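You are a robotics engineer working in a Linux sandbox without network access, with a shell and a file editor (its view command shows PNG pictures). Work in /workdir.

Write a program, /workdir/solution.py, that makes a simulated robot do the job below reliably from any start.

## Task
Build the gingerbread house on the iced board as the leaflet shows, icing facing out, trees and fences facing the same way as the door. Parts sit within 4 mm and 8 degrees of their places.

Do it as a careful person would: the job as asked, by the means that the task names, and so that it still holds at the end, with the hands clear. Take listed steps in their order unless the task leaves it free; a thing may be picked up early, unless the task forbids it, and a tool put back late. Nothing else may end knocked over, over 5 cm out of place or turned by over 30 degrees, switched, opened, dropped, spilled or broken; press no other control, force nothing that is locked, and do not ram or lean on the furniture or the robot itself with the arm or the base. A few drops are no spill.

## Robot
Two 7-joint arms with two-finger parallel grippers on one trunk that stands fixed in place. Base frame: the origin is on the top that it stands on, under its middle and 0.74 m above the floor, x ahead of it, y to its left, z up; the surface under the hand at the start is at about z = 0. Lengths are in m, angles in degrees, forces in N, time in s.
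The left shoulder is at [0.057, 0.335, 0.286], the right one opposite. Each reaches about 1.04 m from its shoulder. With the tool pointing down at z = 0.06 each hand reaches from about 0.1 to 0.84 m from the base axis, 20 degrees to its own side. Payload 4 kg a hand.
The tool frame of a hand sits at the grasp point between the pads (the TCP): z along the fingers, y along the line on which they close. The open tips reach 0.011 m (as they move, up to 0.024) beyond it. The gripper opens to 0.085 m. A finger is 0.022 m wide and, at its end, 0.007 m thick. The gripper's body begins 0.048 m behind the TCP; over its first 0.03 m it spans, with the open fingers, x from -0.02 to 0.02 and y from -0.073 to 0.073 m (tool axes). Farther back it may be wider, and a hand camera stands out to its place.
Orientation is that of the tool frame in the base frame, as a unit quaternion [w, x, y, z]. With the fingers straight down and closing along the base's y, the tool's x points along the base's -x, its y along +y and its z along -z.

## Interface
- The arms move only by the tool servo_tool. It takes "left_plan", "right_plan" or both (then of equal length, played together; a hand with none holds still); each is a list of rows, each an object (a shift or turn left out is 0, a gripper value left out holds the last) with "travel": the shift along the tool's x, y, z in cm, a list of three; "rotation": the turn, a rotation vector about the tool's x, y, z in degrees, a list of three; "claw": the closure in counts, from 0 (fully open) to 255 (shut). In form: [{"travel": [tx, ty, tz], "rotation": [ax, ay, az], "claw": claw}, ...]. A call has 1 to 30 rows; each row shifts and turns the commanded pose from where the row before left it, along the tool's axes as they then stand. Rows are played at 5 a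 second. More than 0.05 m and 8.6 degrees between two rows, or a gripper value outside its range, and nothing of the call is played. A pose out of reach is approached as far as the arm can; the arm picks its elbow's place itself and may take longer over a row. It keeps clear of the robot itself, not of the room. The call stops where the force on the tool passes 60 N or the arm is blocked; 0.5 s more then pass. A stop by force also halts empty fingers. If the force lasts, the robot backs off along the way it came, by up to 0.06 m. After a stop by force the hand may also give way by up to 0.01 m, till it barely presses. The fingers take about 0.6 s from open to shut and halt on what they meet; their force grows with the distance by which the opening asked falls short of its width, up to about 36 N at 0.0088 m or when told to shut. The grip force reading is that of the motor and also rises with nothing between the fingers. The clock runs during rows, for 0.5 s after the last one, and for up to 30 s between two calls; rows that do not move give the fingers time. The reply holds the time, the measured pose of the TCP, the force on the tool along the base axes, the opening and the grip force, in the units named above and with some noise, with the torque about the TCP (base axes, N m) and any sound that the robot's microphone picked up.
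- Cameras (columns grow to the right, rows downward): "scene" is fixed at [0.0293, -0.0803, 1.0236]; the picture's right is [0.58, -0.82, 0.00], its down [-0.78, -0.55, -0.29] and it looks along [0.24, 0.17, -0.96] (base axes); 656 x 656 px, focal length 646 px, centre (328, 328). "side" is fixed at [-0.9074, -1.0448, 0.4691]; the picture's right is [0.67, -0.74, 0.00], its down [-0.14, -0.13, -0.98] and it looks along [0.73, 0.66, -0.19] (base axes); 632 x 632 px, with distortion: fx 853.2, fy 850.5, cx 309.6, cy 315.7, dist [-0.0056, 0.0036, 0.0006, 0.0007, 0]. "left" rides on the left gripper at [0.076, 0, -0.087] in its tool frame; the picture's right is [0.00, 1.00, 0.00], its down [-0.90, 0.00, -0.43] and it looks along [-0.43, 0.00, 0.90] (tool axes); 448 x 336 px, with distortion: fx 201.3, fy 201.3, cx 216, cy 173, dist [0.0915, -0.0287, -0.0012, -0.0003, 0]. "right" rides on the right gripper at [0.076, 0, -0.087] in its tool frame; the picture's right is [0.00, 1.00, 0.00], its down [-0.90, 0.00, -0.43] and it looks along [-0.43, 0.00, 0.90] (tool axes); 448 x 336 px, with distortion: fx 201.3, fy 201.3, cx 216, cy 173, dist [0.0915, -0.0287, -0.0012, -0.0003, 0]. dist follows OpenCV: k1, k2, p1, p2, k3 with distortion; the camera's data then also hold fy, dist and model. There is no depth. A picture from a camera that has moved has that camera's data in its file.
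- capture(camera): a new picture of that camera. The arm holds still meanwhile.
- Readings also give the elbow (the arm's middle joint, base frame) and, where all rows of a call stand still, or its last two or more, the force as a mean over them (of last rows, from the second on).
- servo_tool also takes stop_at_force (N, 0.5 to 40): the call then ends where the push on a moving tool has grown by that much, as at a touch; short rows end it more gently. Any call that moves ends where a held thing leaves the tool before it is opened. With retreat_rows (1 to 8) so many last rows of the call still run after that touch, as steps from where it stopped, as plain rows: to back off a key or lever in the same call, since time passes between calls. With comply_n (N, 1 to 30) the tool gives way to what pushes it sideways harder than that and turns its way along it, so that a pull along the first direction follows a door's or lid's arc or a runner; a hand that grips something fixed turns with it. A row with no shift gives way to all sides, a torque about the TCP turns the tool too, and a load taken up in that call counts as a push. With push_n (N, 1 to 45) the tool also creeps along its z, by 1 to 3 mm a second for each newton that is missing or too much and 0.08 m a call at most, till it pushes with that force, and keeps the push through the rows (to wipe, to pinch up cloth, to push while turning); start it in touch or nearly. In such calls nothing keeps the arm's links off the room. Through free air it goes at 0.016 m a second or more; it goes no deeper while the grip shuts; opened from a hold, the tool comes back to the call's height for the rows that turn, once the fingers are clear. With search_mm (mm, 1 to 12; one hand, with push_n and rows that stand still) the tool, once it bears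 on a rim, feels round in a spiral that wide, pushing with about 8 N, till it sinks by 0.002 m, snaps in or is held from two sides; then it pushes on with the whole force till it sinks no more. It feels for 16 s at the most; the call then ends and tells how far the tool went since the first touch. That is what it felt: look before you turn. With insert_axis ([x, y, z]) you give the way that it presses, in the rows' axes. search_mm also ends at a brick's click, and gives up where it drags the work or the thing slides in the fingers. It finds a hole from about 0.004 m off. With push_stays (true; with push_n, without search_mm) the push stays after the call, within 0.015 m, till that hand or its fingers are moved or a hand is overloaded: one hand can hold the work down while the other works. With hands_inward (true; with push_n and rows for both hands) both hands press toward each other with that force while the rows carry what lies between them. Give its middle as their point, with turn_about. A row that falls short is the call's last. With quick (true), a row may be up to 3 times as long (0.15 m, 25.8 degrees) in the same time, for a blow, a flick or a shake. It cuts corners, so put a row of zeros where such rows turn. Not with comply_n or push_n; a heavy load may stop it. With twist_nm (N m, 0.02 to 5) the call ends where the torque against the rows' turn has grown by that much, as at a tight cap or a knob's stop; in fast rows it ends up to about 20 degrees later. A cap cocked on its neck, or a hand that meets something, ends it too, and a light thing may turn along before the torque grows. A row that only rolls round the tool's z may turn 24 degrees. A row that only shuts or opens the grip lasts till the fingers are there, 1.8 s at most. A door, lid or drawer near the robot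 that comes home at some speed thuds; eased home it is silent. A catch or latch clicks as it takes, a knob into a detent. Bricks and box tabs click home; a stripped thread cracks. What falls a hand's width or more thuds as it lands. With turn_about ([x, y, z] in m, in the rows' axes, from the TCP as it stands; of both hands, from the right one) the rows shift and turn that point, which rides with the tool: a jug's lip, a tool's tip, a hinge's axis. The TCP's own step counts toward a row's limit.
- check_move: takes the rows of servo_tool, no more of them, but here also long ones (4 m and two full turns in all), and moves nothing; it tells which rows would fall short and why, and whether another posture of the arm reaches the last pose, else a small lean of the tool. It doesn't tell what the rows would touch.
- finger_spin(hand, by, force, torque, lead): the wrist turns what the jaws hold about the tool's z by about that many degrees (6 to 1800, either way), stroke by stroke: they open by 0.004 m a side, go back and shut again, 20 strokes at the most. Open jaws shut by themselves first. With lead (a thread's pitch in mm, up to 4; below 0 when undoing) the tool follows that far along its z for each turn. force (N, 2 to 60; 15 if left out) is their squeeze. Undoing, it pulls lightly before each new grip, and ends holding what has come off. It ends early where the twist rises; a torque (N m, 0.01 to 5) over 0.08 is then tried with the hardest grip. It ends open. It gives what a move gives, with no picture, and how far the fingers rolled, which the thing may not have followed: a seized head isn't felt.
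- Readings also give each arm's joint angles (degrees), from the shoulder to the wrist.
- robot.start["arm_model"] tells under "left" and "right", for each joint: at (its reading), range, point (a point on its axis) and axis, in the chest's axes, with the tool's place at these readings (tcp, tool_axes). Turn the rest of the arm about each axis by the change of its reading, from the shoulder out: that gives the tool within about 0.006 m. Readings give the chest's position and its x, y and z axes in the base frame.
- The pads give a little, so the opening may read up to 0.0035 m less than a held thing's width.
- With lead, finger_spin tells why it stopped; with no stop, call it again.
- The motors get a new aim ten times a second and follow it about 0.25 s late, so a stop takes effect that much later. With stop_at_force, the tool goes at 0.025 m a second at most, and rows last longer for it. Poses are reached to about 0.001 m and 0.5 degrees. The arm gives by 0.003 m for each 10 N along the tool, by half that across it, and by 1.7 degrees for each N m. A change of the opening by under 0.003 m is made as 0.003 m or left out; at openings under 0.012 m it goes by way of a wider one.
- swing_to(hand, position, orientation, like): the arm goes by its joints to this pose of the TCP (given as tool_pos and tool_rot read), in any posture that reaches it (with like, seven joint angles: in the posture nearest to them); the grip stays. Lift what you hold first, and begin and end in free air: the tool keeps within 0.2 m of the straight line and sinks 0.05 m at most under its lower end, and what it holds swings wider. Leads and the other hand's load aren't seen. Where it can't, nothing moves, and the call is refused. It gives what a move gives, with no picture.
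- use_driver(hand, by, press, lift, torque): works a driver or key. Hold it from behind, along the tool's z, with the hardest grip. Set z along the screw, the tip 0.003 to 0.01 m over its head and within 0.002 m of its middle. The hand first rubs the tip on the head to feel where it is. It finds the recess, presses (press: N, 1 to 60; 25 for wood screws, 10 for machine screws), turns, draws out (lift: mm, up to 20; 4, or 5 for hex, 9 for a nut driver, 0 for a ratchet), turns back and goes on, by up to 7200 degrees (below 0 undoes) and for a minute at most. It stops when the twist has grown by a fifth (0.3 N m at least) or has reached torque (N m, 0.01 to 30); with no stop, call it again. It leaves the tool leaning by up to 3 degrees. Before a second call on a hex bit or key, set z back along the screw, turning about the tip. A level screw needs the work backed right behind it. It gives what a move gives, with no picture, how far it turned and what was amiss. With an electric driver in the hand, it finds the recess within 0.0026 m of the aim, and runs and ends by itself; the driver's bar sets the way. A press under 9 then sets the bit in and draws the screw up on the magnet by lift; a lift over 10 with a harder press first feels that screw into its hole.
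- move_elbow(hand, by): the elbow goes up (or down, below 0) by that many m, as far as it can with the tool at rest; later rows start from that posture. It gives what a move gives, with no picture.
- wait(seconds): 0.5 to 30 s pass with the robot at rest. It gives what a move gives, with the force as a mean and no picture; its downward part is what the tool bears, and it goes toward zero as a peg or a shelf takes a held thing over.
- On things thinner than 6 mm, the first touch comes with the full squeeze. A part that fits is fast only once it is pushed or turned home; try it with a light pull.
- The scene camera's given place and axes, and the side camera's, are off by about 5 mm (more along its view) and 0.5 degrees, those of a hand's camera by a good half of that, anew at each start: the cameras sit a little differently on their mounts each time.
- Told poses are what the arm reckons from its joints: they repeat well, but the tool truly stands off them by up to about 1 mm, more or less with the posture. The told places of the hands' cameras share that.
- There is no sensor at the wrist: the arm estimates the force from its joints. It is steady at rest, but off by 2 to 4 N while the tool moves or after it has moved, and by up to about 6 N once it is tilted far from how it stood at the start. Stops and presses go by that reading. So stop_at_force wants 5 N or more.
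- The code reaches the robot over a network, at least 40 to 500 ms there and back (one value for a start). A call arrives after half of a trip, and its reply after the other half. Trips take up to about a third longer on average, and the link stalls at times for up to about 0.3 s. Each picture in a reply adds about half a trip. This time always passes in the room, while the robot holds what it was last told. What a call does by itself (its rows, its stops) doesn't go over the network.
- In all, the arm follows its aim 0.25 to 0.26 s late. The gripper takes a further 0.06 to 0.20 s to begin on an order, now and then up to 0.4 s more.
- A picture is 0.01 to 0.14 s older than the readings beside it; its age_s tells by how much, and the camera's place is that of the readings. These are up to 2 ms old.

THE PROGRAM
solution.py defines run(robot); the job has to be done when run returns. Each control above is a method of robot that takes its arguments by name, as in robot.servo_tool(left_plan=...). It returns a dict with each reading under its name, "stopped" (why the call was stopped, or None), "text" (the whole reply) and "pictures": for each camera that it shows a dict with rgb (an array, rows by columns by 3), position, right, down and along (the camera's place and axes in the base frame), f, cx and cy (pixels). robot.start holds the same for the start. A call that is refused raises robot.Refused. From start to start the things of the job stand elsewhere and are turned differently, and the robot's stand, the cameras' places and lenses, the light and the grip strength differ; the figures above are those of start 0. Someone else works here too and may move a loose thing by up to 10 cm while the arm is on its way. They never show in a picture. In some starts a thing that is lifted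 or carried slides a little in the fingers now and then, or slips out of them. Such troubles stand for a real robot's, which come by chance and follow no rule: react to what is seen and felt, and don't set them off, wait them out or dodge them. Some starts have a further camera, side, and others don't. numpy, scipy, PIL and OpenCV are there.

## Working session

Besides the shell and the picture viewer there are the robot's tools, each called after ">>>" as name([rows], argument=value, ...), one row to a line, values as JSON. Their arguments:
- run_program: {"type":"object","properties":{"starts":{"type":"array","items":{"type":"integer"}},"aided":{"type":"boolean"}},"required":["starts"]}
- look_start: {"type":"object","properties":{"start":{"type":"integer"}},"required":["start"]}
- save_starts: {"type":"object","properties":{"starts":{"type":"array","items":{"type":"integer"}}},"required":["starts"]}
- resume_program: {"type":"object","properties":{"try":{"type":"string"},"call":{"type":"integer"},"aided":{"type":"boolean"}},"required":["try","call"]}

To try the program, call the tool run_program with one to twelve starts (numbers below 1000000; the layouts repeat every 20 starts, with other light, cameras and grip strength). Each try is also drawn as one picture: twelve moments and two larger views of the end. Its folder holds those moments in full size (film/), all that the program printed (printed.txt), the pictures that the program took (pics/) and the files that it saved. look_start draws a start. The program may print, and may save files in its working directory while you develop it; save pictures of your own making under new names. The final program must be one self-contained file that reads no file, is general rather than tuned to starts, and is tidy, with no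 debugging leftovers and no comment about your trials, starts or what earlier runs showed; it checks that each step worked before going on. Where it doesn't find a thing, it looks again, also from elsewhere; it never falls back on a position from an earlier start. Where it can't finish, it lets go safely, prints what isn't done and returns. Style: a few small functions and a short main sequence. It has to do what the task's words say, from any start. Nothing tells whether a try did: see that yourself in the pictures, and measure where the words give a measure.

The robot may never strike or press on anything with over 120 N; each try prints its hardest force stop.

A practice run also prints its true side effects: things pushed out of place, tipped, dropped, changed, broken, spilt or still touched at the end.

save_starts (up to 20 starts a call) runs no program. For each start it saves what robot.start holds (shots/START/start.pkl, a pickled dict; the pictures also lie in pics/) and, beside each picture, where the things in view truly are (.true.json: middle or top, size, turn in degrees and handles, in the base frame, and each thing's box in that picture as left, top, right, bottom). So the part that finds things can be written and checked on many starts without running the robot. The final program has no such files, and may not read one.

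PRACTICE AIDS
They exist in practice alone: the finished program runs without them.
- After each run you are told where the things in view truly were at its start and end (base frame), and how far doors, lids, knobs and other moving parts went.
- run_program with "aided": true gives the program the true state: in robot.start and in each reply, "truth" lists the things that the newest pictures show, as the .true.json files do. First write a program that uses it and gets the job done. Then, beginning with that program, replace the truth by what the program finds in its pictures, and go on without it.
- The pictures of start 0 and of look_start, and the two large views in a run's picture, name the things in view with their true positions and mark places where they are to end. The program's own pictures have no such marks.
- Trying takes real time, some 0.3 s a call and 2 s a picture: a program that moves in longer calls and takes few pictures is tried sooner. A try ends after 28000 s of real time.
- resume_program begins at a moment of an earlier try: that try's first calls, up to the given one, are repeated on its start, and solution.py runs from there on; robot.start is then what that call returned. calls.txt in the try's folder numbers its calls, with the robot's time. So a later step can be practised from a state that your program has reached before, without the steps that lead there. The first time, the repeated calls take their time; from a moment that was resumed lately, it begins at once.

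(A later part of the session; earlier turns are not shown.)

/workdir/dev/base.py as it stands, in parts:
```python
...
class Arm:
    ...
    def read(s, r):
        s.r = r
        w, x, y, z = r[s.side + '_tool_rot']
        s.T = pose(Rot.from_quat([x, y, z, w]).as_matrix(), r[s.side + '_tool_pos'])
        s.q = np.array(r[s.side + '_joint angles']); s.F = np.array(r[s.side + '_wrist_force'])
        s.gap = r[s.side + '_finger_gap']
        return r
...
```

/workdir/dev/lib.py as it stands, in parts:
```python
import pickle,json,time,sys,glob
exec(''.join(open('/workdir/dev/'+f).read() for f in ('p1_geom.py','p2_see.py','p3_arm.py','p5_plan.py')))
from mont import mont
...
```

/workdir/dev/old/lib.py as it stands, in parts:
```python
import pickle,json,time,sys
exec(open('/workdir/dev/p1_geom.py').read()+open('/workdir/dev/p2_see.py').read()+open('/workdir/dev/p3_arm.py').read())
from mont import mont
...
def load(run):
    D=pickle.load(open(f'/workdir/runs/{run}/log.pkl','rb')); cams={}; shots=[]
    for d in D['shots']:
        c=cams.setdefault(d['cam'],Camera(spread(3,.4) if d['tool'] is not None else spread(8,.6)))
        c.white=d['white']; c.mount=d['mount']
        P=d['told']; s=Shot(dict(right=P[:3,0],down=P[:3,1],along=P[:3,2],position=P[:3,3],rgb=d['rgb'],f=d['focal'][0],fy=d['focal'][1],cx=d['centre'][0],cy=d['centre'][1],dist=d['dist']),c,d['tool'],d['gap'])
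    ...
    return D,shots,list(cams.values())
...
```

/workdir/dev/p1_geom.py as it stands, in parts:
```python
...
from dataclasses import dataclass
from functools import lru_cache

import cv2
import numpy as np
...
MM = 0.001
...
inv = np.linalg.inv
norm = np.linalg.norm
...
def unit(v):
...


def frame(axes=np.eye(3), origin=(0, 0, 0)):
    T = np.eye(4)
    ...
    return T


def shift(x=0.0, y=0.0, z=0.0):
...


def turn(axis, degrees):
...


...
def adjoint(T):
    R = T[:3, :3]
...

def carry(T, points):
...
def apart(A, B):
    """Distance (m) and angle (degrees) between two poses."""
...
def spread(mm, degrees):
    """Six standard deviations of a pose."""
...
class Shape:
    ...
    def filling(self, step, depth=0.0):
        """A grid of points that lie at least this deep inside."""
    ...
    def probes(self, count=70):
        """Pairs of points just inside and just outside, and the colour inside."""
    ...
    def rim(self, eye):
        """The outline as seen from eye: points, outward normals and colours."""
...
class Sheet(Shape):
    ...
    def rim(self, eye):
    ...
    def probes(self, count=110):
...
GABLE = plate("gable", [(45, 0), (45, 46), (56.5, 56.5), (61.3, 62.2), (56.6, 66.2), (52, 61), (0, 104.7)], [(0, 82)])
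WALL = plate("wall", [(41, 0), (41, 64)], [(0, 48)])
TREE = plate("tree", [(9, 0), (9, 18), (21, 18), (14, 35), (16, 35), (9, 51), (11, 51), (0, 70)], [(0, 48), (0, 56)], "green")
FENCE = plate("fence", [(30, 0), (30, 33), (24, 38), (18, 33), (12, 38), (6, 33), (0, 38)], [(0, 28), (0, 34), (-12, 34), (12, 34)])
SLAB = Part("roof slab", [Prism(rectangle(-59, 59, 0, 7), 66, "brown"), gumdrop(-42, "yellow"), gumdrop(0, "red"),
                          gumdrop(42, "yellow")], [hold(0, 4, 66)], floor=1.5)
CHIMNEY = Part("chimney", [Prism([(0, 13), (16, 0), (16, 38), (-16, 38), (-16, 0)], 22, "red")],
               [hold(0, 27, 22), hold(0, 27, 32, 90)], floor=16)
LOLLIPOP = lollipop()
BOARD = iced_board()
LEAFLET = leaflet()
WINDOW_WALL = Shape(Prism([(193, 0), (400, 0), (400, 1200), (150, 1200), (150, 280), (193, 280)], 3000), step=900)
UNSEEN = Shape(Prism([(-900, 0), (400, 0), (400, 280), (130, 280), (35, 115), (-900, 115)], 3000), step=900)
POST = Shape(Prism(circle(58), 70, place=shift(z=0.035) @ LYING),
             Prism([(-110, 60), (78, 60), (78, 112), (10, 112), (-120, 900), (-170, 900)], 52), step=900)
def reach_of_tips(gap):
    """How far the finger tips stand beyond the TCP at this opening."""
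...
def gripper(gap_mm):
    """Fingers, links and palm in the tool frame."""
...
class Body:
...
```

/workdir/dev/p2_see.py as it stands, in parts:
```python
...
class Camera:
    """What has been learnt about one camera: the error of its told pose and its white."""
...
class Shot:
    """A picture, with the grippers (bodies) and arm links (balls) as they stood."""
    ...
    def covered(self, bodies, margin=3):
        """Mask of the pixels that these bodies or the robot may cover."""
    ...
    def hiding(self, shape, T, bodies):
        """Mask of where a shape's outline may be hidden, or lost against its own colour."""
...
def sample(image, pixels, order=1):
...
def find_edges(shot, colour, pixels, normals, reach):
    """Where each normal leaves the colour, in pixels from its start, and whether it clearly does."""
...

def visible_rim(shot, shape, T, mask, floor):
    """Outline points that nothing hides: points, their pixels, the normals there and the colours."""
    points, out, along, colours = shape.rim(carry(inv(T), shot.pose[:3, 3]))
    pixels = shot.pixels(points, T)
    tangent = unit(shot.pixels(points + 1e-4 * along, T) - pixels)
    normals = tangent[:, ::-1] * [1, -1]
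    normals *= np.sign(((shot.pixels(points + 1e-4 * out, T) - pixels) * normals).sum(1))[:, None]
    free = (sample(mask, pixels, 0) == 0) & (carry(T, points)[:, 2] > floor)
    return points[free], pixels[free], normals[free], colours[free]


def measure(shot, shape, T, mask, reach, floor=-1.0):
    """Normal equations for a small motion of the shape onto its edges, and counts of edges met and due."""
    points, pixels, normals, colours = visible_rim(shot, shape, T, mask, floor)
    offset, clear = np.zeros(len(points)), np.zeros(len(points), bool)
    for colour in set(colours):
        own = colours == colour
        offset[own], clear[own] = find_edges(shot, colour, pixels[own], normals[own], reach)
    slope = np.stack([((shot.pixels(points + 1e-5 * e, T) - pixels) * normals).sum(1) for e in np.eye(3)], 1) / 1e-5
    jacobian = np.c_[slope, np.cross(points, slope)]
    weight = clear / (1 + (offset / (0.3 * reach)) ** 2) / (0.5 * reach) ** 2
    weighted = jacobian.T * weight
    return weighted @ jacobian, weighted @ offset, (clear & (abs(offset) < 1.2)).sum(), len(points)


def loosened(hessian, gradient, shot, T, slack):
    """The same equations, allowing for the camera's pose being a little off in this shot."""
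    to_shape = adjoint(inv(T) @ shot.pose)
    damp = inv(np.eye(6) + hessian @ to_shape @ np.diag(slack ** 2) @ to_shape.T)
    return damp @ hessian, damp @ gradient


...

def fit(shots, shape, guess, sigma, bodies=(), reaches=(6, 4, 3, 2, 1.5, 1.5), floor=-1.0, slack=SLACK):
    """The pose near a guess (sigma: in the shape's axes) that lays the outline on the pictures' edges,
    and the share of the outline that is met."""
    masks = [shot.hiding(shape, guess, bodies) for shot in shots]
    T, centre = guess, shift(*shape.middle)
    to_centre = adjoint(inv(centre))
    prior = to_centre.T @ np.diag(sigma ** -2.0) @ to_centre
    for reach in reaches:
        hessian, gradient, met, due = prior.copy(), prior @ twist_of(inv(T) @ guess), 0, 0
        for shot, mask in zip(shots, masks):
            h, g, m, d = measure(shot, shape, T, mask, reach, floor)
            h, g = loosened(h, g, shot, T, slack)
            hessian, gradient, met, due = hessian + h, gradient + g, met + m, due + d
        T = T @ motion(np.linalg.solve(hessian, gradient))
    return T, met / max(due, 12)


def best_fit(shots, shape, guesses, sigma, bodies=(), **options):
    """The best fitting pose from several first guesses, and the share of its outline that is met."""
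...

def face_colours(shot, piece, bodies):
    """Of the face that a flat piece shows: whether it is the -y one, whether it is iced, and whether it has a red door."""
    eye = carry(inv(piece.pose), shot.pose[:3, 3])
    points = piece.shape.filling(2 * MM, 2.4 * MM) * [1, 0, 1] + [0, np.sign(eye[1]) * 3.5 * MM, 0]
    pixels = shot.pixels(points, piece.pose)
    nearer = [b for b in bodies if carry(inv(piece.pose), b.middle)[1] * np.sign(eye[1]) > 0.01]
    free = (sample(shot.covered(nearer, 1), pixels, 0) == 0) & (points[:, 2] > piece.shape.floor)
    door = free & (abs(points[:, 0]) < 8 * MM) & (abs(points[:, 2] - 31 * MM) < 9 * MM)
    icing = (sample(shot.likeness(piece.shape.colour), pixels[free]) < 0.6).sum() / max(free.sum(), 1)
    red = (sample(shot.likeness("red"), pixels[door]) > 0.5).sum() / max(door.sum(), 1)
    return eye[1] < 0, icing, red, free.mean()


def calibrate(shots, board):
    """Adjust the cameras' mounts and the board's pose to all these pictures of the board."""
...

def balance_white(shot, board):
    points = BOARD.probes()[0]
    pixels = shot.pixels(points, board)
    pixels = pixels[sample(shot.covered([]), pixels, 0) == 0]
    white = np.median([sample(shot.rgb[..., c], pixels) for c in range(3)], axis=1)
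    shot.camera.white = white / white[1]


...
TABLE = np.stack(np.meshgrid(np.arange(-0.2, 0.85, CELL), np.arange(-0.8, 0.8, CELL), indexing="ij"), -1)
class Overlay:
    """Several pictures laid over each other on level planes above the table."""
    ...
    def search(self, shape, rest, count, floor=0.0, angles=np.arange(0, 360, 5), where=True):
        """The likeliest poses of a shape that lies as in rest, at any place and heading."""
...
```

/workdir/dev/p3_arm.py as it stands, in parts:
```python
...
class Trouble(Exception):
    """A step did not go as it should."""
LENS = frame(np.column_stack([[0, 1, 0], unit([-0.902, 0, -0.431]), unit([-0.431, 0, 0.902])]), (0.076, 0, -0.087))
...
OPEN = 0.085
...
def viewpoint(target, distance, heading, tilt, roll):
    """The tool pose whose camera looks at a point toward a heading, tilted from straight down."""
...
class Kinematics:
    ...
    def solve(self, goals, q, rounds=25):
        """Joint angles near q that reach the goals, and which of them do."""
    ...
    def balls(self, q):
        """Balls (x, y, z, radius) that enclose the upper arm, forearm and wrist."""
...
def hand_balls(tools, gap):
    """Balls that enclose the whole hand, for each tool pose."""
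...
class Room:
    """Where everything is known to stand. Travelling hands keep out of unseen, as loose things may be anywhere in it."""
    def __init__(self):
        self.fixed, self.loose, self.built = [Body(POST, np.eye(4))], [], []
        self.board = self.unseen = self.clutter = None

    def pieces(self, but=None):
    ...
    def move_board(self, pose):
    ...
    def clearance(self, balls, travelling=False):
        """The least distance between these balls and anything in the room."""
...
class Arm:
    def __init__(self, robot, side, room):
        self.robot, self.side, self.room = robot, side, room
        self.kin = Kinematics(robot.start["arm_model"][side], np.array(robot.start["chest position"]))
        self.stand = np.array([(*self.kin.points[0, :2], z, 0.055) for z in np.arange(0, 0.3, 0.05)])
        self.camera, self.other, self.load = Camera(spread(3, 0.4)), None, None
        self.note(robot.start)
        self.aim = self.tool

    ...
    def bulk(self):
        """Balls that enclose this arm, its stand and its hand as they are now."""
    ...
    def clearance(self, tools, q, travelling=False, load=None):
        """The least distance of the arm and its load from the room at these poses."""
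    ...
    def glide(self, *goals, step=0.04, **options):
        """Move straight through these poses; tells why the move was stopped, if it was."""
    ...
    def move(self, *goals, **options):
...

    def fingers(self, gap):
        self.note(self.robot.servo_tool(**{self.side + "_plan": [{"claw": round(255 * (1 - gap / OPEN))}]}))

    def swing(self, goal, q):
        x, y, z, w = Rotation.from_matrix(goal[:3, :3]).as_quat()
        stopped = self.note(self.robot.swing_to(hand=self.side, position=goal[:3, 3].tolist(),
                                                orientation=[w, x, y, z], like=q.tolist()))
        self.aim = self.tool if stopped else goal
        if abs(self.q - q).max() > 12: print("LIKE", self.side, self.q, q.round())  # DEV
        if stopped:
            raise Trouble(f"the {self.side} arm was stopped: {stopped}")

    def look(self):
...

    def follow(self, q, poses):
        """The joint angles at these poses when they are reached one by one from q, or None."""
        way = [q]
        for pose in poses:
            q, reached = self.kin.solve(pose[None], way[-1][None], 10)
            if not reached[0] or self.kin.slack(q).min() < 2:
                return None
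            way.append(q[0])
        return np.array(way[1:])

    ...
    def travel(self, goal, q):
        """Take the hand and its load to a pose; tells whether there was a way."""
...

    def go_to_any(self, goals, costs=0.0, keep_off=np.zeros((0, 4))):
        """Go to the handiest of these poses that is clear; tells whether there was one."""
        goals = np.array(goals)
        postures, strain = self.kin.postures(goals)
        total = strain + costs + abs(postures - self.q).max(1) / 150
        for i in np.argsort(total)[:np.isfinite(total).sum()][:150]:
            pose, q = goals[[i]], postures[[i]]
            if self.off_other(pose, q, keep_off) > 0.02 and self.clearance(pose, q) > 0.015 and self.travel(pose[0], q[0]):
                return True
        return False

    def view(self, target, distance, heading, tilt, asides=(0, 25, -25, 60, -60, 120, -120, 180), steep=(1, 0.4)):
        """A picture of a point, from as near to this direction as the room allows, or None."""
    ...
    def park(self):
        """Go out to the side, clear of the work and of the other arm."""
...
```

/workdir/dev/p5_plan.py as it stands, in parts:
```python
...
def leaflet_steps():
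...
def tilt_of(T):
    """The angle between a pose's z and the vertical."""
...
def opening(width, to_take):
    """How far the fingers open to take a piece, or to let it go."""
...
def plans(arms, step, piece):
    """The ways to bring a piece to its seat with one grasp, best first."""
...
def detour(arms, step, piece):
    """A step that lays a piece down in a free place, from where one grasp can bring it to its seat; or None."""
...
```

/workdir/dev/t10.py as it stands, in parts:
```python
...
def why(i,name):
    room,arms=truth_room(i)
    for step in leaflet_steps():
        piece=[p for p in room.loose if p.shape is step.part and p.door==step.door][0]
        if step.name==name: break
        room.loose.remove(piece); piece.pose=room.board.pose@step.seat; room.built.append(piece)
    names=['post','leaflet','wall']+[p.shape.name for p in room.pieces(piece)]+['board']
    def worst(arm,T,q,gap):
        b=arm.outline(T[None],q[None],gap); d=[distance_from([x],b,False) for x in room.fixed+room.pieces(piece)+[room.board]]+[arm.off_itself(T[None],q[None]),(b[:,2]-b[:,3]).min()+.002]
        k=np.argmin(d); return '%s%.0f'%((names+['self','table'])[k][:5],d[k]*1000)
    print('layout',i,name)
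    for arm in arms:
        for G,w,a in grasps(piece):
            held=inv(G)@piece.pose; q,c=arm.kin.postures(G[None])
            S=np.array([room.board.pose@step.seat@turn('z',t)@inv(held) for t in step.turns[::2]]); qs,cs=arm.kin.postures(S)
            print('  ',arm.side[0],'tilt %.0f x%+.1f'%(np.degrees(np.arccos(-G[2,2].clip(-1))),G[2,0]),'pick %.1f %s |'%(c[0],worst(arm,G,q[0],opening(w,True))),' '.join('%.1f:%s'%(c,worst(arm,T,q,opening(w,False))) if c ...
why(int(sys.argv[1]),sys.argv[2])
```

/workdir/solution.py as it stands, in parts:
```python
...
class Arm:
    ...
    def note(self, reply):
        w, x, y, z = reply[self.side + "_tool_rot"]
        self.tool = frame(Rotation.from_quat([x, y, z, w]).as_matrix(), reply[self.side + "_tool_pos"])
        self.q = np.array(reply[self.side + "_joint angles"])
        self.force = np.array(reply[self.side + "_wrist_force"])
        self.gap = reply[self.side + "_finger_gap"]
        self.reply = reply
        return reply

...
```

```bash
cd /workdir/dev; python - <<'EOF'
s=open('p2_see.py').read()
a=s.index('def visible_rim('); b=s.index('def loosened(')
s=s[:a]+'''def visible_rim(shot, shape, T, mask, floor):
    """Of the outline that nothing hides: pixels, normals, colours, and how far a twist moves each along its normal."""
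    points, out, along, colours = shape.rim(carry(inv(T), shot.pose[:3, 3]))
    pixels = shot.pixels(points, T)
    tangent = unit(shot.pixels(points + 1e-4 * along, T) - pixels)
    normals = tangent[:, ::-1] * [1, -1]
    normals *= np.sign(((shot.pixels(points + 1e-4 * out, T) - pixels) * normals).sum(1))[:, None]
    slope = np.stack([((shot.pixels(points + 1e-5 * e, T) - pixels) * normals).sum(1) for e in np.eye(3)], 1) / 1e-5
    free = (sample(mask, pixels, 0) == 0) & (carry(T, points)[:, 2] > floor)
    return pixels[free], normals[free], colours[free], np.c_[slope, np.cross(points, slope)][free]


def measure(shot, shape, T, mask, reach, floor=-1.0):
    """Normal equations for a small motion of the shape onto its edges, and counts of edges met and due."""
    pixels, normals, colours, jacobian = visible_rim(shot, shape, T, mask, floor)
    offset, clear = np.zeros(len(pixels)), np.zeros(len(pixels), bool)
    for colour in set(colours):
        own = colours == colour
        offset[own], clear[own] = find_edges(shot, colour, pixels[own], normals[own], reach)
    weight = clear / (1 + (offset / (0.3 * reach)) ** 2) / (0.5 * reach) ** 2
    weighted = jacobian.T * weight
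    return weighted @ jacobian, weighted @ offset, (clear & (abs(offset) < 1.2)).sum(), len(pixels)


'''+s[b:]
s=s.replace('''def fit(shots, shape, guess''','''def prior_for(shape, sigma):
    to_centre = adjoint(shift(*-shape.middle))
    return to_centre.T @ np.diag(sigma ** -2.0) @ to_centre


def fit(shots, shape, guess''')
s=s.replace('''    T, centre = guess, shift(*shape.middle)
    to_centre = adjoint(inv(centre))
    prior = to_centre.T @ np.diag(sigma ** -2.0) @ to_centre
''','''    T, prior = guess, prior_for(shape, sigma)
''')
s=s.replace('''def face_colours(''','''def doubt_after(shots, shape, T, sigma, bodies):
    """How uncertain (mm) the foot of a shape would remain after a fit to pictures from these places."""
    slopes = np.concatenate([visible_rim(shot, shape, T, shot.hiding(shape, T, bodies), -1)[3] for shot in shots])
    variance = np.diag(inv(prior_for(shape, sigma) + slopes.T @ slopes))
    return np.sqrt(variance @ [1, 1, 1, 0, 0.03 ** 2, 0]) / MM


def face_colours(''')
open('p2_see.py','w').write(s)

s=open('p3_arm.py').read()
s=s.replace('''        self.fixed, self.loose, self.built = [Body(POST, np.eye(4))], [], []
        self.board = self.unseen = self.clutter = None
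''','''        self.post, self.loose, self.built = Body(POST, np.eye(4)), [], []
        self.fixed, self.board, self.unseen, self.clutter = [self.post], None, None, None
''')
s=s.replace('''    def follow(self''','''    def imagine(self, tool, hand):
        """What a picture from a tool pose would cover, with the other gripper standing as given."""
        shot = Shot(self.robot.start["pictures"][self.side], self.camera, [hand], hand_balls([hand.pose], OPEN)[0, :-4])
        shot.told = tool @ LENS
        return shot

    def follow(self''')
s=s.replace('''    def fingers(self, gap):''','''    def settle(self, goal):
        """Reach a pose closely, making up for what the arm falls short."""
        self.move(shift(*(self.aim - self.tool)[:3, 3] / 2) @ goal)
        for _ in range(3):
            short = (goal - self.tool)[:3, 3]
            if norm(short) > 0.3 * MM:
                self.move(shift(*0.8 * short) @ self.aim)

    def fingers(self, gap):''')
s=s.replace('''    def swing(self''','''    def holding(self):
        return self.grip > 0.8

    def swing(self''')
open('p3_arm.py','w').write(s)
EOF
cat > p4_site.py <<'EOF'


# ---------------------------------------------------------------- finding things

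KIT = {GABLE: 2, SLAB: 2, WALL: 2, FENCE: 2, TREE: 2, CHIMNEY: 1, LOLLIPOP: 1}
IN_HAND = spread([3, 1.5, 3], [1, 6, 1])


def fit_resting(shots, part, guess, bodies):
    """Fit a piece that keeps its height and its tilt."""
    axes = abs(guess[:3, :3].T)
    sigma = spread(axes @ [4, 4, 0.4], axes @ [0.2, 0.2, 5])
    return fit(shots, part, guess, sigma, bodies, floor=part.flat * 0.021)


def overlap(first, second):
    points = carry(inv(first.pose) @ second.pose, second.shape.filling(3 * MM))
    return first.shape.distance(points).min() < MM


class Site:
    """The robot's arms and cameras, and the room as far as they have seen it."""

    def __init__(self, robot):
        self.robot, self.room, self.camera = robot, Room(), Camera(spread(8, 0.6))
        self.arms = [Arm(robot, side, self.room) for side in ("left", "right")]
        self.arms[0].other, self.arms[1].other = self.arms[::-1]

    def overview(self, reply=None):
        data = (reply or self.robot.capture(camera="scene"))["pictures"]["scene"]
        shot = Shot(data, self.camera, [], np.concatenate([arm.bulk() for arm in self.arms]) * [1, 1, 1, 1.15])
        keep(shot, "scene")  # DEV
        return shot

    def find_board(self, shots, sigma):
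        guesses = Overlay(shots).search(BOARD, shift(z=0.018), 4)
        return best_fit(shots, BOARD, guesses, sigma)

    def get_bearings(self):
        """Draw the hands back, and find the board and the leaflet behind it well enough to move about."""
        scene = [self.overview(self.robot.start)]
        for arm in self.arms:
            arm.move(frame(arm.tool[:3, :3], (min(arm.tool[0, 3], 0.36), arm.tool[1, 3], 0.29)))
        hands = [arm.look() for arm in self.arms]
        for arm in self.arms:
            arm.park()
        scene.append(self.overview())
        for shots in (scene, hands):
            board, support = self.find_board(shots, spread(9, [0.5, 0.5, 5]))
            say("board", board is not None and show(board), support)  # DEV
            if support > 0.5:
                break
        else:
            raise Trouble("the board is not to be seen")
        self.room.board = Body(BOARD, board)
        behind = (TABLE[..., 0] > carry(board, BOARD.skin)[:, 0].max() + 0.04) & (abs(TABLE[..., 1] - board[1, 3]) < 0.35)
        guesses = Overlay(shots, [self.room.board]).search(LEAFLET, np.eye(4), 5, 0, np.arange(-16, 17, 2), behind)
        pose, support = best_fit(shots, LEAFLET, guesses, spread([9, 9, 2], [0.5, 0.5, 5]), [self.room.board])
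        say("leaflet", pose is not None and show(pose), support)  # DEV
        if support < 0.3:
            raise Trouble("the leaflet is not to be seen")
        self.room.fixed += [Body(LEAFLET, pose), Body(WINDOW_WALL, pose)]
        self.room.unseen = Body(UNSEEN, pose)
        return shots

    def tour(self, offset=0.0):
        """Pictures of the board from close by, and of the table on both sides of it."""
        near, wide = [], []
        for arm, side in zip(self.arms, (1, -1)):
            arm.other.park()
            near += [arm.view(self.room.board.pose[:3, 3], 0.24, -side * heading, tilt) for heading, tilt in ((90, 32), (45, 10), (-15, 32))]
            wide += [arm.view((x + offset, side * (y + offset), 0), 0.33, 0, 12)
                     for x, y in ((0.17, 0.12), (0.38, 0.22), (0.38, 0.45), (0.17, 0.45))]
        self.arms[1].park()
        return [shot for shot in near if shot], [shot for shot in wide if shot]

    def first_survey(self):
        first, room = self.get_bearings(), self.room
        near, wide = self.tour()
        board, support = self.find_board(near, spread([9, 9, 1], [0.1, 0.1, 5]))
        say("board", show(board), support, len(near), len(wide))  # DEV
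        if support < 0.2:
            raise Trouble("the board is not to be seen")
        if first[0].camera is self.camera:
            correction = board @ inv(room.board.pose)
            self.camera.mount = inv(first[0].told) @ correction @ first[0].told
            for body in room.fixed[1:] + [room.unseen]:
                body.pose = correction @ body.pose
        shots = first + near + wide
        room.board.pose = calibrate(shots, board)
        balance_white(shots, room.board.pose)
        say("board", show(room.board.pose), [show(c.mount) for c in (self.camera, self.arms[0].camera, self.arms[1].camera)])  # DEV
        self.take_stock(shots[1:])

    def survey(self, offset):
        """Look everywhere again, as things are not where they were."""
        room = self.room
        room.clutter = None
        near, wide = self.tour(offset)
        shots = [self.overview()] + near + wide
        guesses = [room.board.pose] + Overlay(shots).search(BOARD, shift(z=0.018), 3)
        board, support = best_fit(shots, BOARD, guesses, spread([9, 9, 0.3], [0.05, 0.05, 5]))
        say("board", show(board), support)  # DEV
        room.move_board(board)
        self.take_stock(shots)

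    def take_stock(self, shots):
        """Find the pieces that are still loose, and whatever else stands on the table."""
        room = self.room
        overlay, room.loose = Overlay(shots, [room.post] + room.built), []
        for part, count in KIT.items():
            count -= sum(piece.shape is part for piece in room.built)
            guesses = overlay.search(part, part.rest, count + 3, part.flat * 0.02) if count else []
            fits = [fit_resting(shots, part, T, room.pieces()) for T in guesses]
            for pose, support in sorted(fits, key=lambda found: -found[1]):
                piece = Body(part, pose)
                if count and support > 0.5 and not any(overlap(piece, other) for other in room.pieces()):
                    room.loose.append(piece)
                    count -= 1
                    say("  found", part.name, show(pose), "%.2f" % support, error(self, piece))  # DEV
            if count: say("  MISSING", part.name, [round(f[1], 2) for f in fits])  # DEV
        room.clutter = cKDTree(Overlay(shots, room.fixed[:2] + [room.board] + room.pieces()).clutter())

    def refit(self, piece, shot):
        """Make sure that a loose piece is still in its place, and take its pose from this picture."""
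        pose, support = fit_resting([shot], piece.shape, piece.pose, self.room.pieces(piece))
        say("  refit", piece.shape.name, show(inv(piece.pose) @ pose), "%.2f" % support, error(self, Body(piece.shape, pose)))  # DEV
        if support < 0.45:
            raise Trouble(f"the {piece.shape.name} is not where it was")
        piece.pose = pose

    def close_view(self, target, *direction):
        for arm in sorted(self.arms, key=lambda arm: norm(arm.stand[0, :2] - target[:2])):
            shot = arm.other.park() and arm.view(target, *direction)
            if shot:
                return shot
        raise Trouble("no hand can get a close look")

    def shows_door(self, piece):
        """Look at the faces of a flat piece, and turn its pose so that the icing is toward -y; tells whether it has a door."""
        for way in np.sign(piece.pose[0, 1]) * np.array([1, -1]):
            heading = np.degrees(np.arctan2(way * piece.pose[1, 1], way * piece.pose[0, 1]))
            shot = self.close_view(piece.middle, 0.24, heading, 42, (15, -15, 40, -40), (1, 0.7))
            self.refit(piece, shot)
            front, icing, red, seen = face_colours(shot, piece, self.room.pieces(piece))
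            say("  face", front, "icing %.2f red %.2f seen %.2f" % (icing, red, seen))  # DEV
            if icing > 0.1:
                piece.pose = piece.pose @ turn("z", 0 if front else 180)
                return red > 0.5
        raise Trouble(f"the icing of the {piece.shape.name} is not to be seen")

    def watch(self, worker, pose):
        """Bring the other hand to where it best sees the worker's load at this pose."""
        watcher, part, tool = worker.other, worker.load.shape, pose @ inv(worker.load.pose)
        hand, target = Body(worker.hand().shape, tool), carry(pose, part.middle * [1, 1, 0.5])
        own = worker.imagine(tool, hand)
        own.balls = own.balls[:0]
        goals, costs = [], []
        for heading in range(0, 360, 20):
            for distance, tilt in ((0.21, 62), (0.26, 62), (0.26, 48), (0.32, 55)):
                poses = [viewpoint(target, distance, heading, tilt, roll) for roll in (0, 90, 180, 270)]
                doubt = doubt_after([own, watcher.imagine(poses[0], hand)], part, pose, IN_HAND, self.room.pieces())
                goals, costs = goals + poses, costs + [5 * doubt] * len(poses)
        low = np.array([shift(z=-0.02) @ tool, tool])
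        q = worker.kin.solve(low, [worker.q] * 2)[0]
        watcher.fingers(OPEN)
        ok = watcher.go_to_any(goals, np.array(costs), np.concatenate([worker.kin.balls(q), hand_balls(low, worker.gap)], 1).reshape(-1, 4))
        say("  watch", ok, "doubt %.2f best %.2f" % (doubt_after([own, watcher.imagine(watcher.tool, hand)], part, pose, IN_HAND, self.room.pieces()), min(costs) / 5), (watcher.tool @ LENS)[:3, 3] - target)  # DEV
        return ok

    def regard(self, part, guess, sigma=IN_HAND):
        """The pose of a piece on or over the board, measured against the board in pictures by both hands."""
        room, shots = self.room, [arm.look() for arm in self.arms]
        before = room.pieces() + [Body(part, guess)]
        board, support = fit(shots, BOARD, room.board.pose, spread([4, 4, 0.2], [0.03, 0.03, 2]), before, slack=spread(1, 0.2))
        say("  board", show(inv(room.board.pose) @ board), "%.2f" % support)  # DEV
        if support < 0.4:
            raise Trouble("the board is not where it was")
        room.move_board(board)
        for shot in shots:
            seen, _ = fit([shot], BOARD, board, spread(1, 0.25), before, (3, 2, 1.5, 1.5), slack=np.zeros(6))
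            shot.nudge = inv(shot.pose) @ board @ inv(seen) @ shot.pose
        floor = board[2, 3] + 2 * MM
        pose, support = fit(shots, part, guess, sigma, room.pieces(), floor=floor)
        if support < 0.65:
            slid = [guess @ shift(*part.middle) @ shift(x, 0, z) @ turn("y", a) @ shift(*-part.middle)
                    for x in (0, -0.007, 0.007) for z in (0, -0.008, 0.006) for a in (0, -14, 14)]
            pose, support = best_fit(shots, part, slid, sigma, room.pieces(), floor=floor)
        note_fit(shots, part, guess, pose, room)  # DEV
        say("  regard", part.name, show(inv(guess) @ pose), "%.2f" % support, error(self, Body(part, pose)))  # DEV
        if support < 0.35:
            raise Trouble(f"the {part.name} is not to be seen where it should be")
        return pose
EOF
cat > p6_work.py <<'EOF'


# ---------------------------------------------------------------- the work

SEARCH = [(0, 0), (0, 0), (0, 1.1), (0, -1.1), (0.9, 0), (-0.9, 0), (0.9, 1.1), (-0.9, -1.1), (-0.9, 1.1), (0.9, -1.1)]


def choose(site, step):
    """The loose piece that suits a step, after a close look at it."""
    def cost(piece):
        return getattr(next(plans(site.arms, step, piece), None), "cost", np.inf)

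    seat = (site.room.board.pose @ step.seat)[:3, 3]
    for piece in sorted((p for p in site.room.loose if p.shape is step.part), key=lambda p: norm(p.middle - seat)):
        if not piece.shape.flat:
            site.refit(piece, site.close_view(piece.middle, 0.24, 0, 12))
            return piece
        if site.shows_door(piece) == step.door:
            return piece
    raise Trouble(f"no {step.name} is to be found")


def take(site, step, piece):
    """Pick a piece up in a way that suits the step, and tell that way."""
    for plan in islice(plans(site.arms, step, piece), 6):
        arm, above = plan.arm, shift(z=plan.hover)
        say("  plan", arm.side, "cost %.1f" % plan.cost, "tilt %.0f" % tilt_of(piece.pose @ inv(plan.held)), show(plan.held), plan.q_pick.round(), plan.q_entry.round())  # DEV
        arm.other.park()
        arm.fingers(opening(plan.width, True))
        if arm.travel(above @ piece.pose @ inv(plan.held), plan.q_pick):
            break
    else:
        raise Trouble(f"no hand can take the {piece.shape.name}")
    site.refit(piece, arm.look())
    grasp = piece.pose @ inv(plan.held)
    arm.move(above @ grasp, grasp, stop_at_force=9)
    state(arm, "around")  # DEV
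    arm.fingers(plan.width - (1.33 if piece.shape.flat else 2.2) * MM)
    state(arm, "shut")  # DEV
    if not arm.holding() or abs(arm.gap - plan.width) > 3.5 * MM:
        raise Trouble(f"the fingers missed the {piece.shape.name}")
    arm.load, arm.source = Body(piece.shape, plan.held), piece.pose
    site.room.loose.remove(piece)
    arm.move(above @ grasp, step=0.008)
    state(arm, "lifted")  # DEV
    return plan


def let_go(arm):
    """Open the fingers a little and draw them back along themselves."""
    piece, arm.load = Body(arm.load.shape, arm.tool @ arm.load.pose), None
    arm.fingers(opening(arm.gap, False))
    depth = reach_of_tips(arm.gap) - carry(inv(arm.tool) @ piece.pose, piece.shape.skin)[:, 2].min()
    arm.move(arm.aim @ shift(z=-min(depth + 0.012, 0.06)), step=0.012)
    return piece


def lay_down(site, arm, pose):
    """Set the load down at a pose away from the board."""
    goal = pose @ inv(arm.load.pose)
    if arm.go_to_any([shift(z=0.04) @ goal], margin=0.0):
        arm.glide(shift(z=0.5 * MM) @ goal, stop_at_force=6)
        site.room.loose.append(let_go(arm))


def put(site, step, plan):
    """Carry the load to its seat, watched by the other hand, and leave it there."""
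    arm, room, part = plan.arm, site.room, step.part

    def tool_at(offset):
        return room.board.pose @ plan.seat @ offset @ inv(arm.load.pose)

    def check_load():
        """Measure how the load sits in the hand; tells its height over the seat."""
        if not arm.holding():
            raise Trouble(f"the {part.name} has slipped out")
        pose = site.regard(part, arm.tool @ arm.load.pose)
        arm.load.pose = inv(arm.tool) @ pose
        say("    at", show(inv(room.board.pose @ plan.seat) @ pose), "F", arm.reply[arm.side + "_wrist_force"], "grip", arm.grip)  # DEV
        return (inv(room.board.pose @ plan.seat) @ pose)[2, 3]

    if not arm.travel(tool_at(plan.way[0]), plan.q_entry):
        raise Trouble(f"there is no way for the {part.name}")
    state(arm, "entry")  # DEV
    site.watch(arm, room.board.pose @ plan.seat @ plan.way[-1])
    check_load()
    arm.move(*map(tool_at, plan.way), stop_at_force=9)
    check_load()
    aside = np.eye(4)
    if part.sunk:
        for x, y in SEARCH:
            aside = shift(x * MM, y * MM)
            arm.settle(tool_at(aside @ shift(z=part.sunk + 2 * MM)))
            state(arm, "poised")  # DEV
            arm.glide(shift(z=-6 * MM) @ arm.aim, step=0.002, stop_at_force=7)
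            state(arm, "in")  # DEV
            if check_load() < part.sunk - 2.3 * MM:
                break
            say("  MISSED")  # DEV
            arm.move(shift(z=8 * MM) @ arm.aim)
            arm.move(tool_at(plan.way[-1]))
            check_load()
        else:
            raise Trouble(f"the {part.name} does not go into its slot")
    else:
        arm.settle(tool_at(shift(z=4 * MM)))
    for _ in range(3):
        down = inv(room.board.pose @ plan.seat) @ arm.tool @ arm.load.pose
        arm.glide(shift(*(room.board.pose @ plan.seat)[:3, 2] * (0.2 * MM - down[2, 3])) @ arm.aim, step=0.003, stop_at_force=7)
        state(arm, "seated")  # DEV
        if check_load() < 1.5 * MM:
            break
    piece = let_go(arm)
    piece.pose = site.regard(part, piece.pose, spread(2, 3))
    distance, angle = apart(room.board.pose @ plan.seat @ shift(*part.middle), piece.pose @ shift(*part.middle))
    say("  PLACED", step.name, "%.1f mm %.1f deg" % (distance / MM, angle))  # DEV
    if distance > 3 * MM or angle > 6:
        room.loose.append(piece)
        raise Trouble(f"the {step.name} does not sit in its place")
    room.built.append(piece)


def carry_out(site, step):
    piece = choose(site, step)
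    if not next(plans(site.arms, step, piece), None):
        aside = detour(site.arms, step, piece)
        if not aside:
            raise Trouble(f"no hand can take the {step.part.name}")
        plan = take(site, aside, piece)
        lay_down(site, plan.arm, site.room.board.pose @ aside.seat)
        piece = choose(site, step)
    put(site, step, take(site, step, piece))


def clear_hands(site):
    """Put back what a hand still holds, and take both hands out of the way."""
    for arm in sorted(site.arms, key=lambda arm: arm.load is not None):
        if arm.load and arm.holding():
            arm.glide(shift(z=0.03) @ arm.aim, step=0.01)
            lay_down(site, arm, arm.source)
        elif arm.load or arm.gap < 0.07:
            arm.load = None
            arm.fingers(opening(arm.gap, False))
            arm.glide(shift(z=0.05) @ arm.aim, step=0.012)
        arm.park()


def attempt(site, step):
    """Carry out a step, looking round anew after each trouble; tells whether it is done."""
    for offset in (0.03, -0.03, 0.0):
        try:
            carry_out(site, step)
            return True
        except Trouble as trouble:
            print(f"{step.name}: {trouble}")
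            if STOP_AT_TROUBLE: raise  # DEV
            clear_hands(site)
            site.survey(offset)
    return False


def run(robot):
    site, steps = Site(robot), leaflet_steps()
    begin(site)  # DEV
    try:
        site.first_survey()
        while steps:
            say("STEP", steps[0].name)  # DEV
            if not attempt(site, steps[0]):
                break
            steps.pop(0)
        clear_hands(site)
    except Trouble as trouble:
        print(trouble)
    finally:  # DEV
        dump(site)  # DEV
    print("Not done: " + ", ".join(step.name for step in steps) if steps else "The house is built.")
EOF
cat > dbg.py <<'EOF'


import pickle, time
np.set_printoptions(precision=2, suppress=True, linewidth=220)
LOG, FITS, STATE = [], [], {"t": 0, "truth": [], "calls": 0}
STOP_AT_TROUBLE = True
def show(T): return '%s ypr %s' % ((T[:3, 3] * 1000).round(1), Rotation.from_matrix(T[:3, :3]).as_euler('ZYX', degrees=True).round(1))
def say(*a): print('%4.0f #%d p%d' % (STATE["t"], STATE["calls"], len(LOG)), *a, flush=True)
NAMES = {id(s): n for n, s in list(globals().items()) if isinstance(s, Shape)}
def body(b): return (NAMES.get(id(b.shape)) or [g for g in range(100) if gripper(g) is b.shape][0], b.pose.copy())
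def keep(shot, tag):
    shot.index = len(LOG)
    LOG.append(dict(tag=tag, told=shot.told, png=cv2.imencode('.png', shot.rgb.astype(np.uint8))[1], focal=shot.focal, centre=shot.centre, dist=shot.dist,
                    hands=[body(b) for b in shot.hands], balls=shot.balls, room=[body(b) for b in STATE["site"].room.pieces()] if "site" in STATE else []))
def note_fit(shots, part, guess, pose, room):
    FITS.append(dict(shots=[s.index for s in shots], nudges=[s.nudge for s in shots], part=NAMES[id(part)], guess=guess, pose=pose, board=room.board.pose.copy(), pieces=[body(b) for b in room.pieces()]))
def dump(site):
    cams = dict(scene=site.camera, left=site.arms[0].camera, right=site.arms[1].camera)
    pickle.dump(dict(shots=LOG, fits=FITS, cams={k: (c.mount, c.white) for k, c in cams.items()}, fixed=[body(b) for b in site.room.fixed], board=site.room.board and site.room.board.pose,
                     clutter=site.room.clutter and site.room.clutter.data.astype(np.float32)), open('log.pkl', 'wb'))
    say("cpu %.0f" % time.process_time())
def heard(arm):
    r = arm.reply; STATE["t"] = r["time"]
    lines = [l for l in r["text"].splitlines() if "heard" in l]
    if lines or r["stopped"]: say("  !!", arm.side, r["stopped"], lines)
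def begin(site):
    STATE["site"] = site; robot = site.robot; STATE["truth"] = robot.start.get("truth", [])
    class Spy:
        def __getattr__(self, name):
            f = getattr(robot, name)
            if name not in ("servo_tool", "capture", "swing_to", "wait"): return f
            def call(**k):
                STATE["calls"] += 1
                r = f(**k)
                for t in r.get("truth", []):
                    STATE["truth"] = [u for u in STATE["truth"] if u["name"] != t["name"] or u in r["truth"] or False and 0] if 0 else STATE["truth"]
                if "truth" in r: STATE["truth"] = r["truth"] + [u for u in STATE["truth"] if u["name"] not in {t["name"] for t in r["truth"]}]
                return r
            return call
    site.robot = site.arms[0].robot = site.arms[1].robot = Spy()
def error(site, piece):
    ts = [t for t in STATE["truth"] if piece.shape.name.split()[-1] in t["name"]]
    if not ts: return ''
    t = min(ts, key=lambda t: norm(piece.middle - t["centre"]))
    return 'err %s tilt %s' % (((piece.middle - t["centre"]) * 1000).round(1), t.get("tilt"))
def state(arm, tag=''):
    r = arm.reply
    say('    [%s] %s F=%s gap=%.1f grip=%.1f' % (tag, show(inv(arm.aim) @ arm.tool), r[arm.side + '_wrist_force'], arm.gap * 1000, arm.grip))
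EOF
python - <<'EOF'
s=open('/workdir/dev/p2_see.py').read()
a=s.index('def balance_white('); b=s.index('CELL = ')
s=s[:a]+'''def balance_white(shots, board):
    """Take each camera's white from the board."""
    for camera in {shot.camera for shot in shots}:
        colours = []
        for shot in (shot for shot in shots if shot.camera is camera):
            pixels = shot.pixels(BOARD.probes()[0], board)
            pixels = pixels[sample(shot.covered([]), pixels, 0) == 0]
            colours.append(np.column_stack([sample(shot.rgb[..., c], pixels) for c in range(3)]))
            shot.maps = {}
        colours = np.concatenate(colours)
        if len(colours) > 20:
            camera.white = np.median(colours, axis=0) / np.median(colours[:, 1])


'''+s[b:]
open('/workdir/dev/p2_see.py','w').write(s)
s=open('/workdir/dev/p3_arm.py').read()
s=s.replace("def go_to_any(self, goals, costs=0.0, keep_off=np.zeros((0, 4))):","def go_to_any(self, goals, costs=0.0, keep_off=np.zeros((0, 4)), margin=0.015):").replace("self.clearance(pose, q) > 0.015 and","self.clearance(pose, q) > margin and")
s=s.replace("self.camera, self.other, self.load = Camera(spread(3, 0.4)), None, None","self.camera, self.other, self.load, self.source = Camera(spread(3, 0.4)), None, None, None")
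open('/workdir/dev/p3_arm.py','w').write(s)
s=open('/workdir/dev/p1_geom.py').read()
s=s.replace("from functools import lru_cache\n","from functools import lru_cache\nfrom itertools import islice\n")
open('/workdir/dev/p1_geom.py','w').write(s)
s=open('/workdir/dev/p6_work.py').read()
s=s.replace("margin=0.0):","margin=-0.03):")
open('/workdir/dev/p6_work.py','w').write(s)
s=open('/workdir/dev/dbg.py').read()
a=s.index('                for t in r.get("truth", []):'); b=s.index('                if "truth" in r:')
open('/workdir/dev/dbg.py','w').write(s[:a]+s[b:])
EOF
cat > build.sh <<'EOF'
#!/bin/bash
cd /workdir/dev
if [ "$1" = final ]; then cat p1_geom.py p2_see.py p3_arm.py p4_site.py p5_plan.py p6_work.py | grep -v '# DEV$' > ../solution.py
else cat p1_geom.py p2_see.py p3_arm.py p4_site.py p5_plan.py p6_work.py dbg.py "$@" > ../solution.py; fi
python -c "exec(open('../solution.py').read())" && wc -l ../solution.py; python -m pyflakes ../solution.py 2>/dev/null | head
EOF
./build.sh
```

```text
1509 ../solution.py
```

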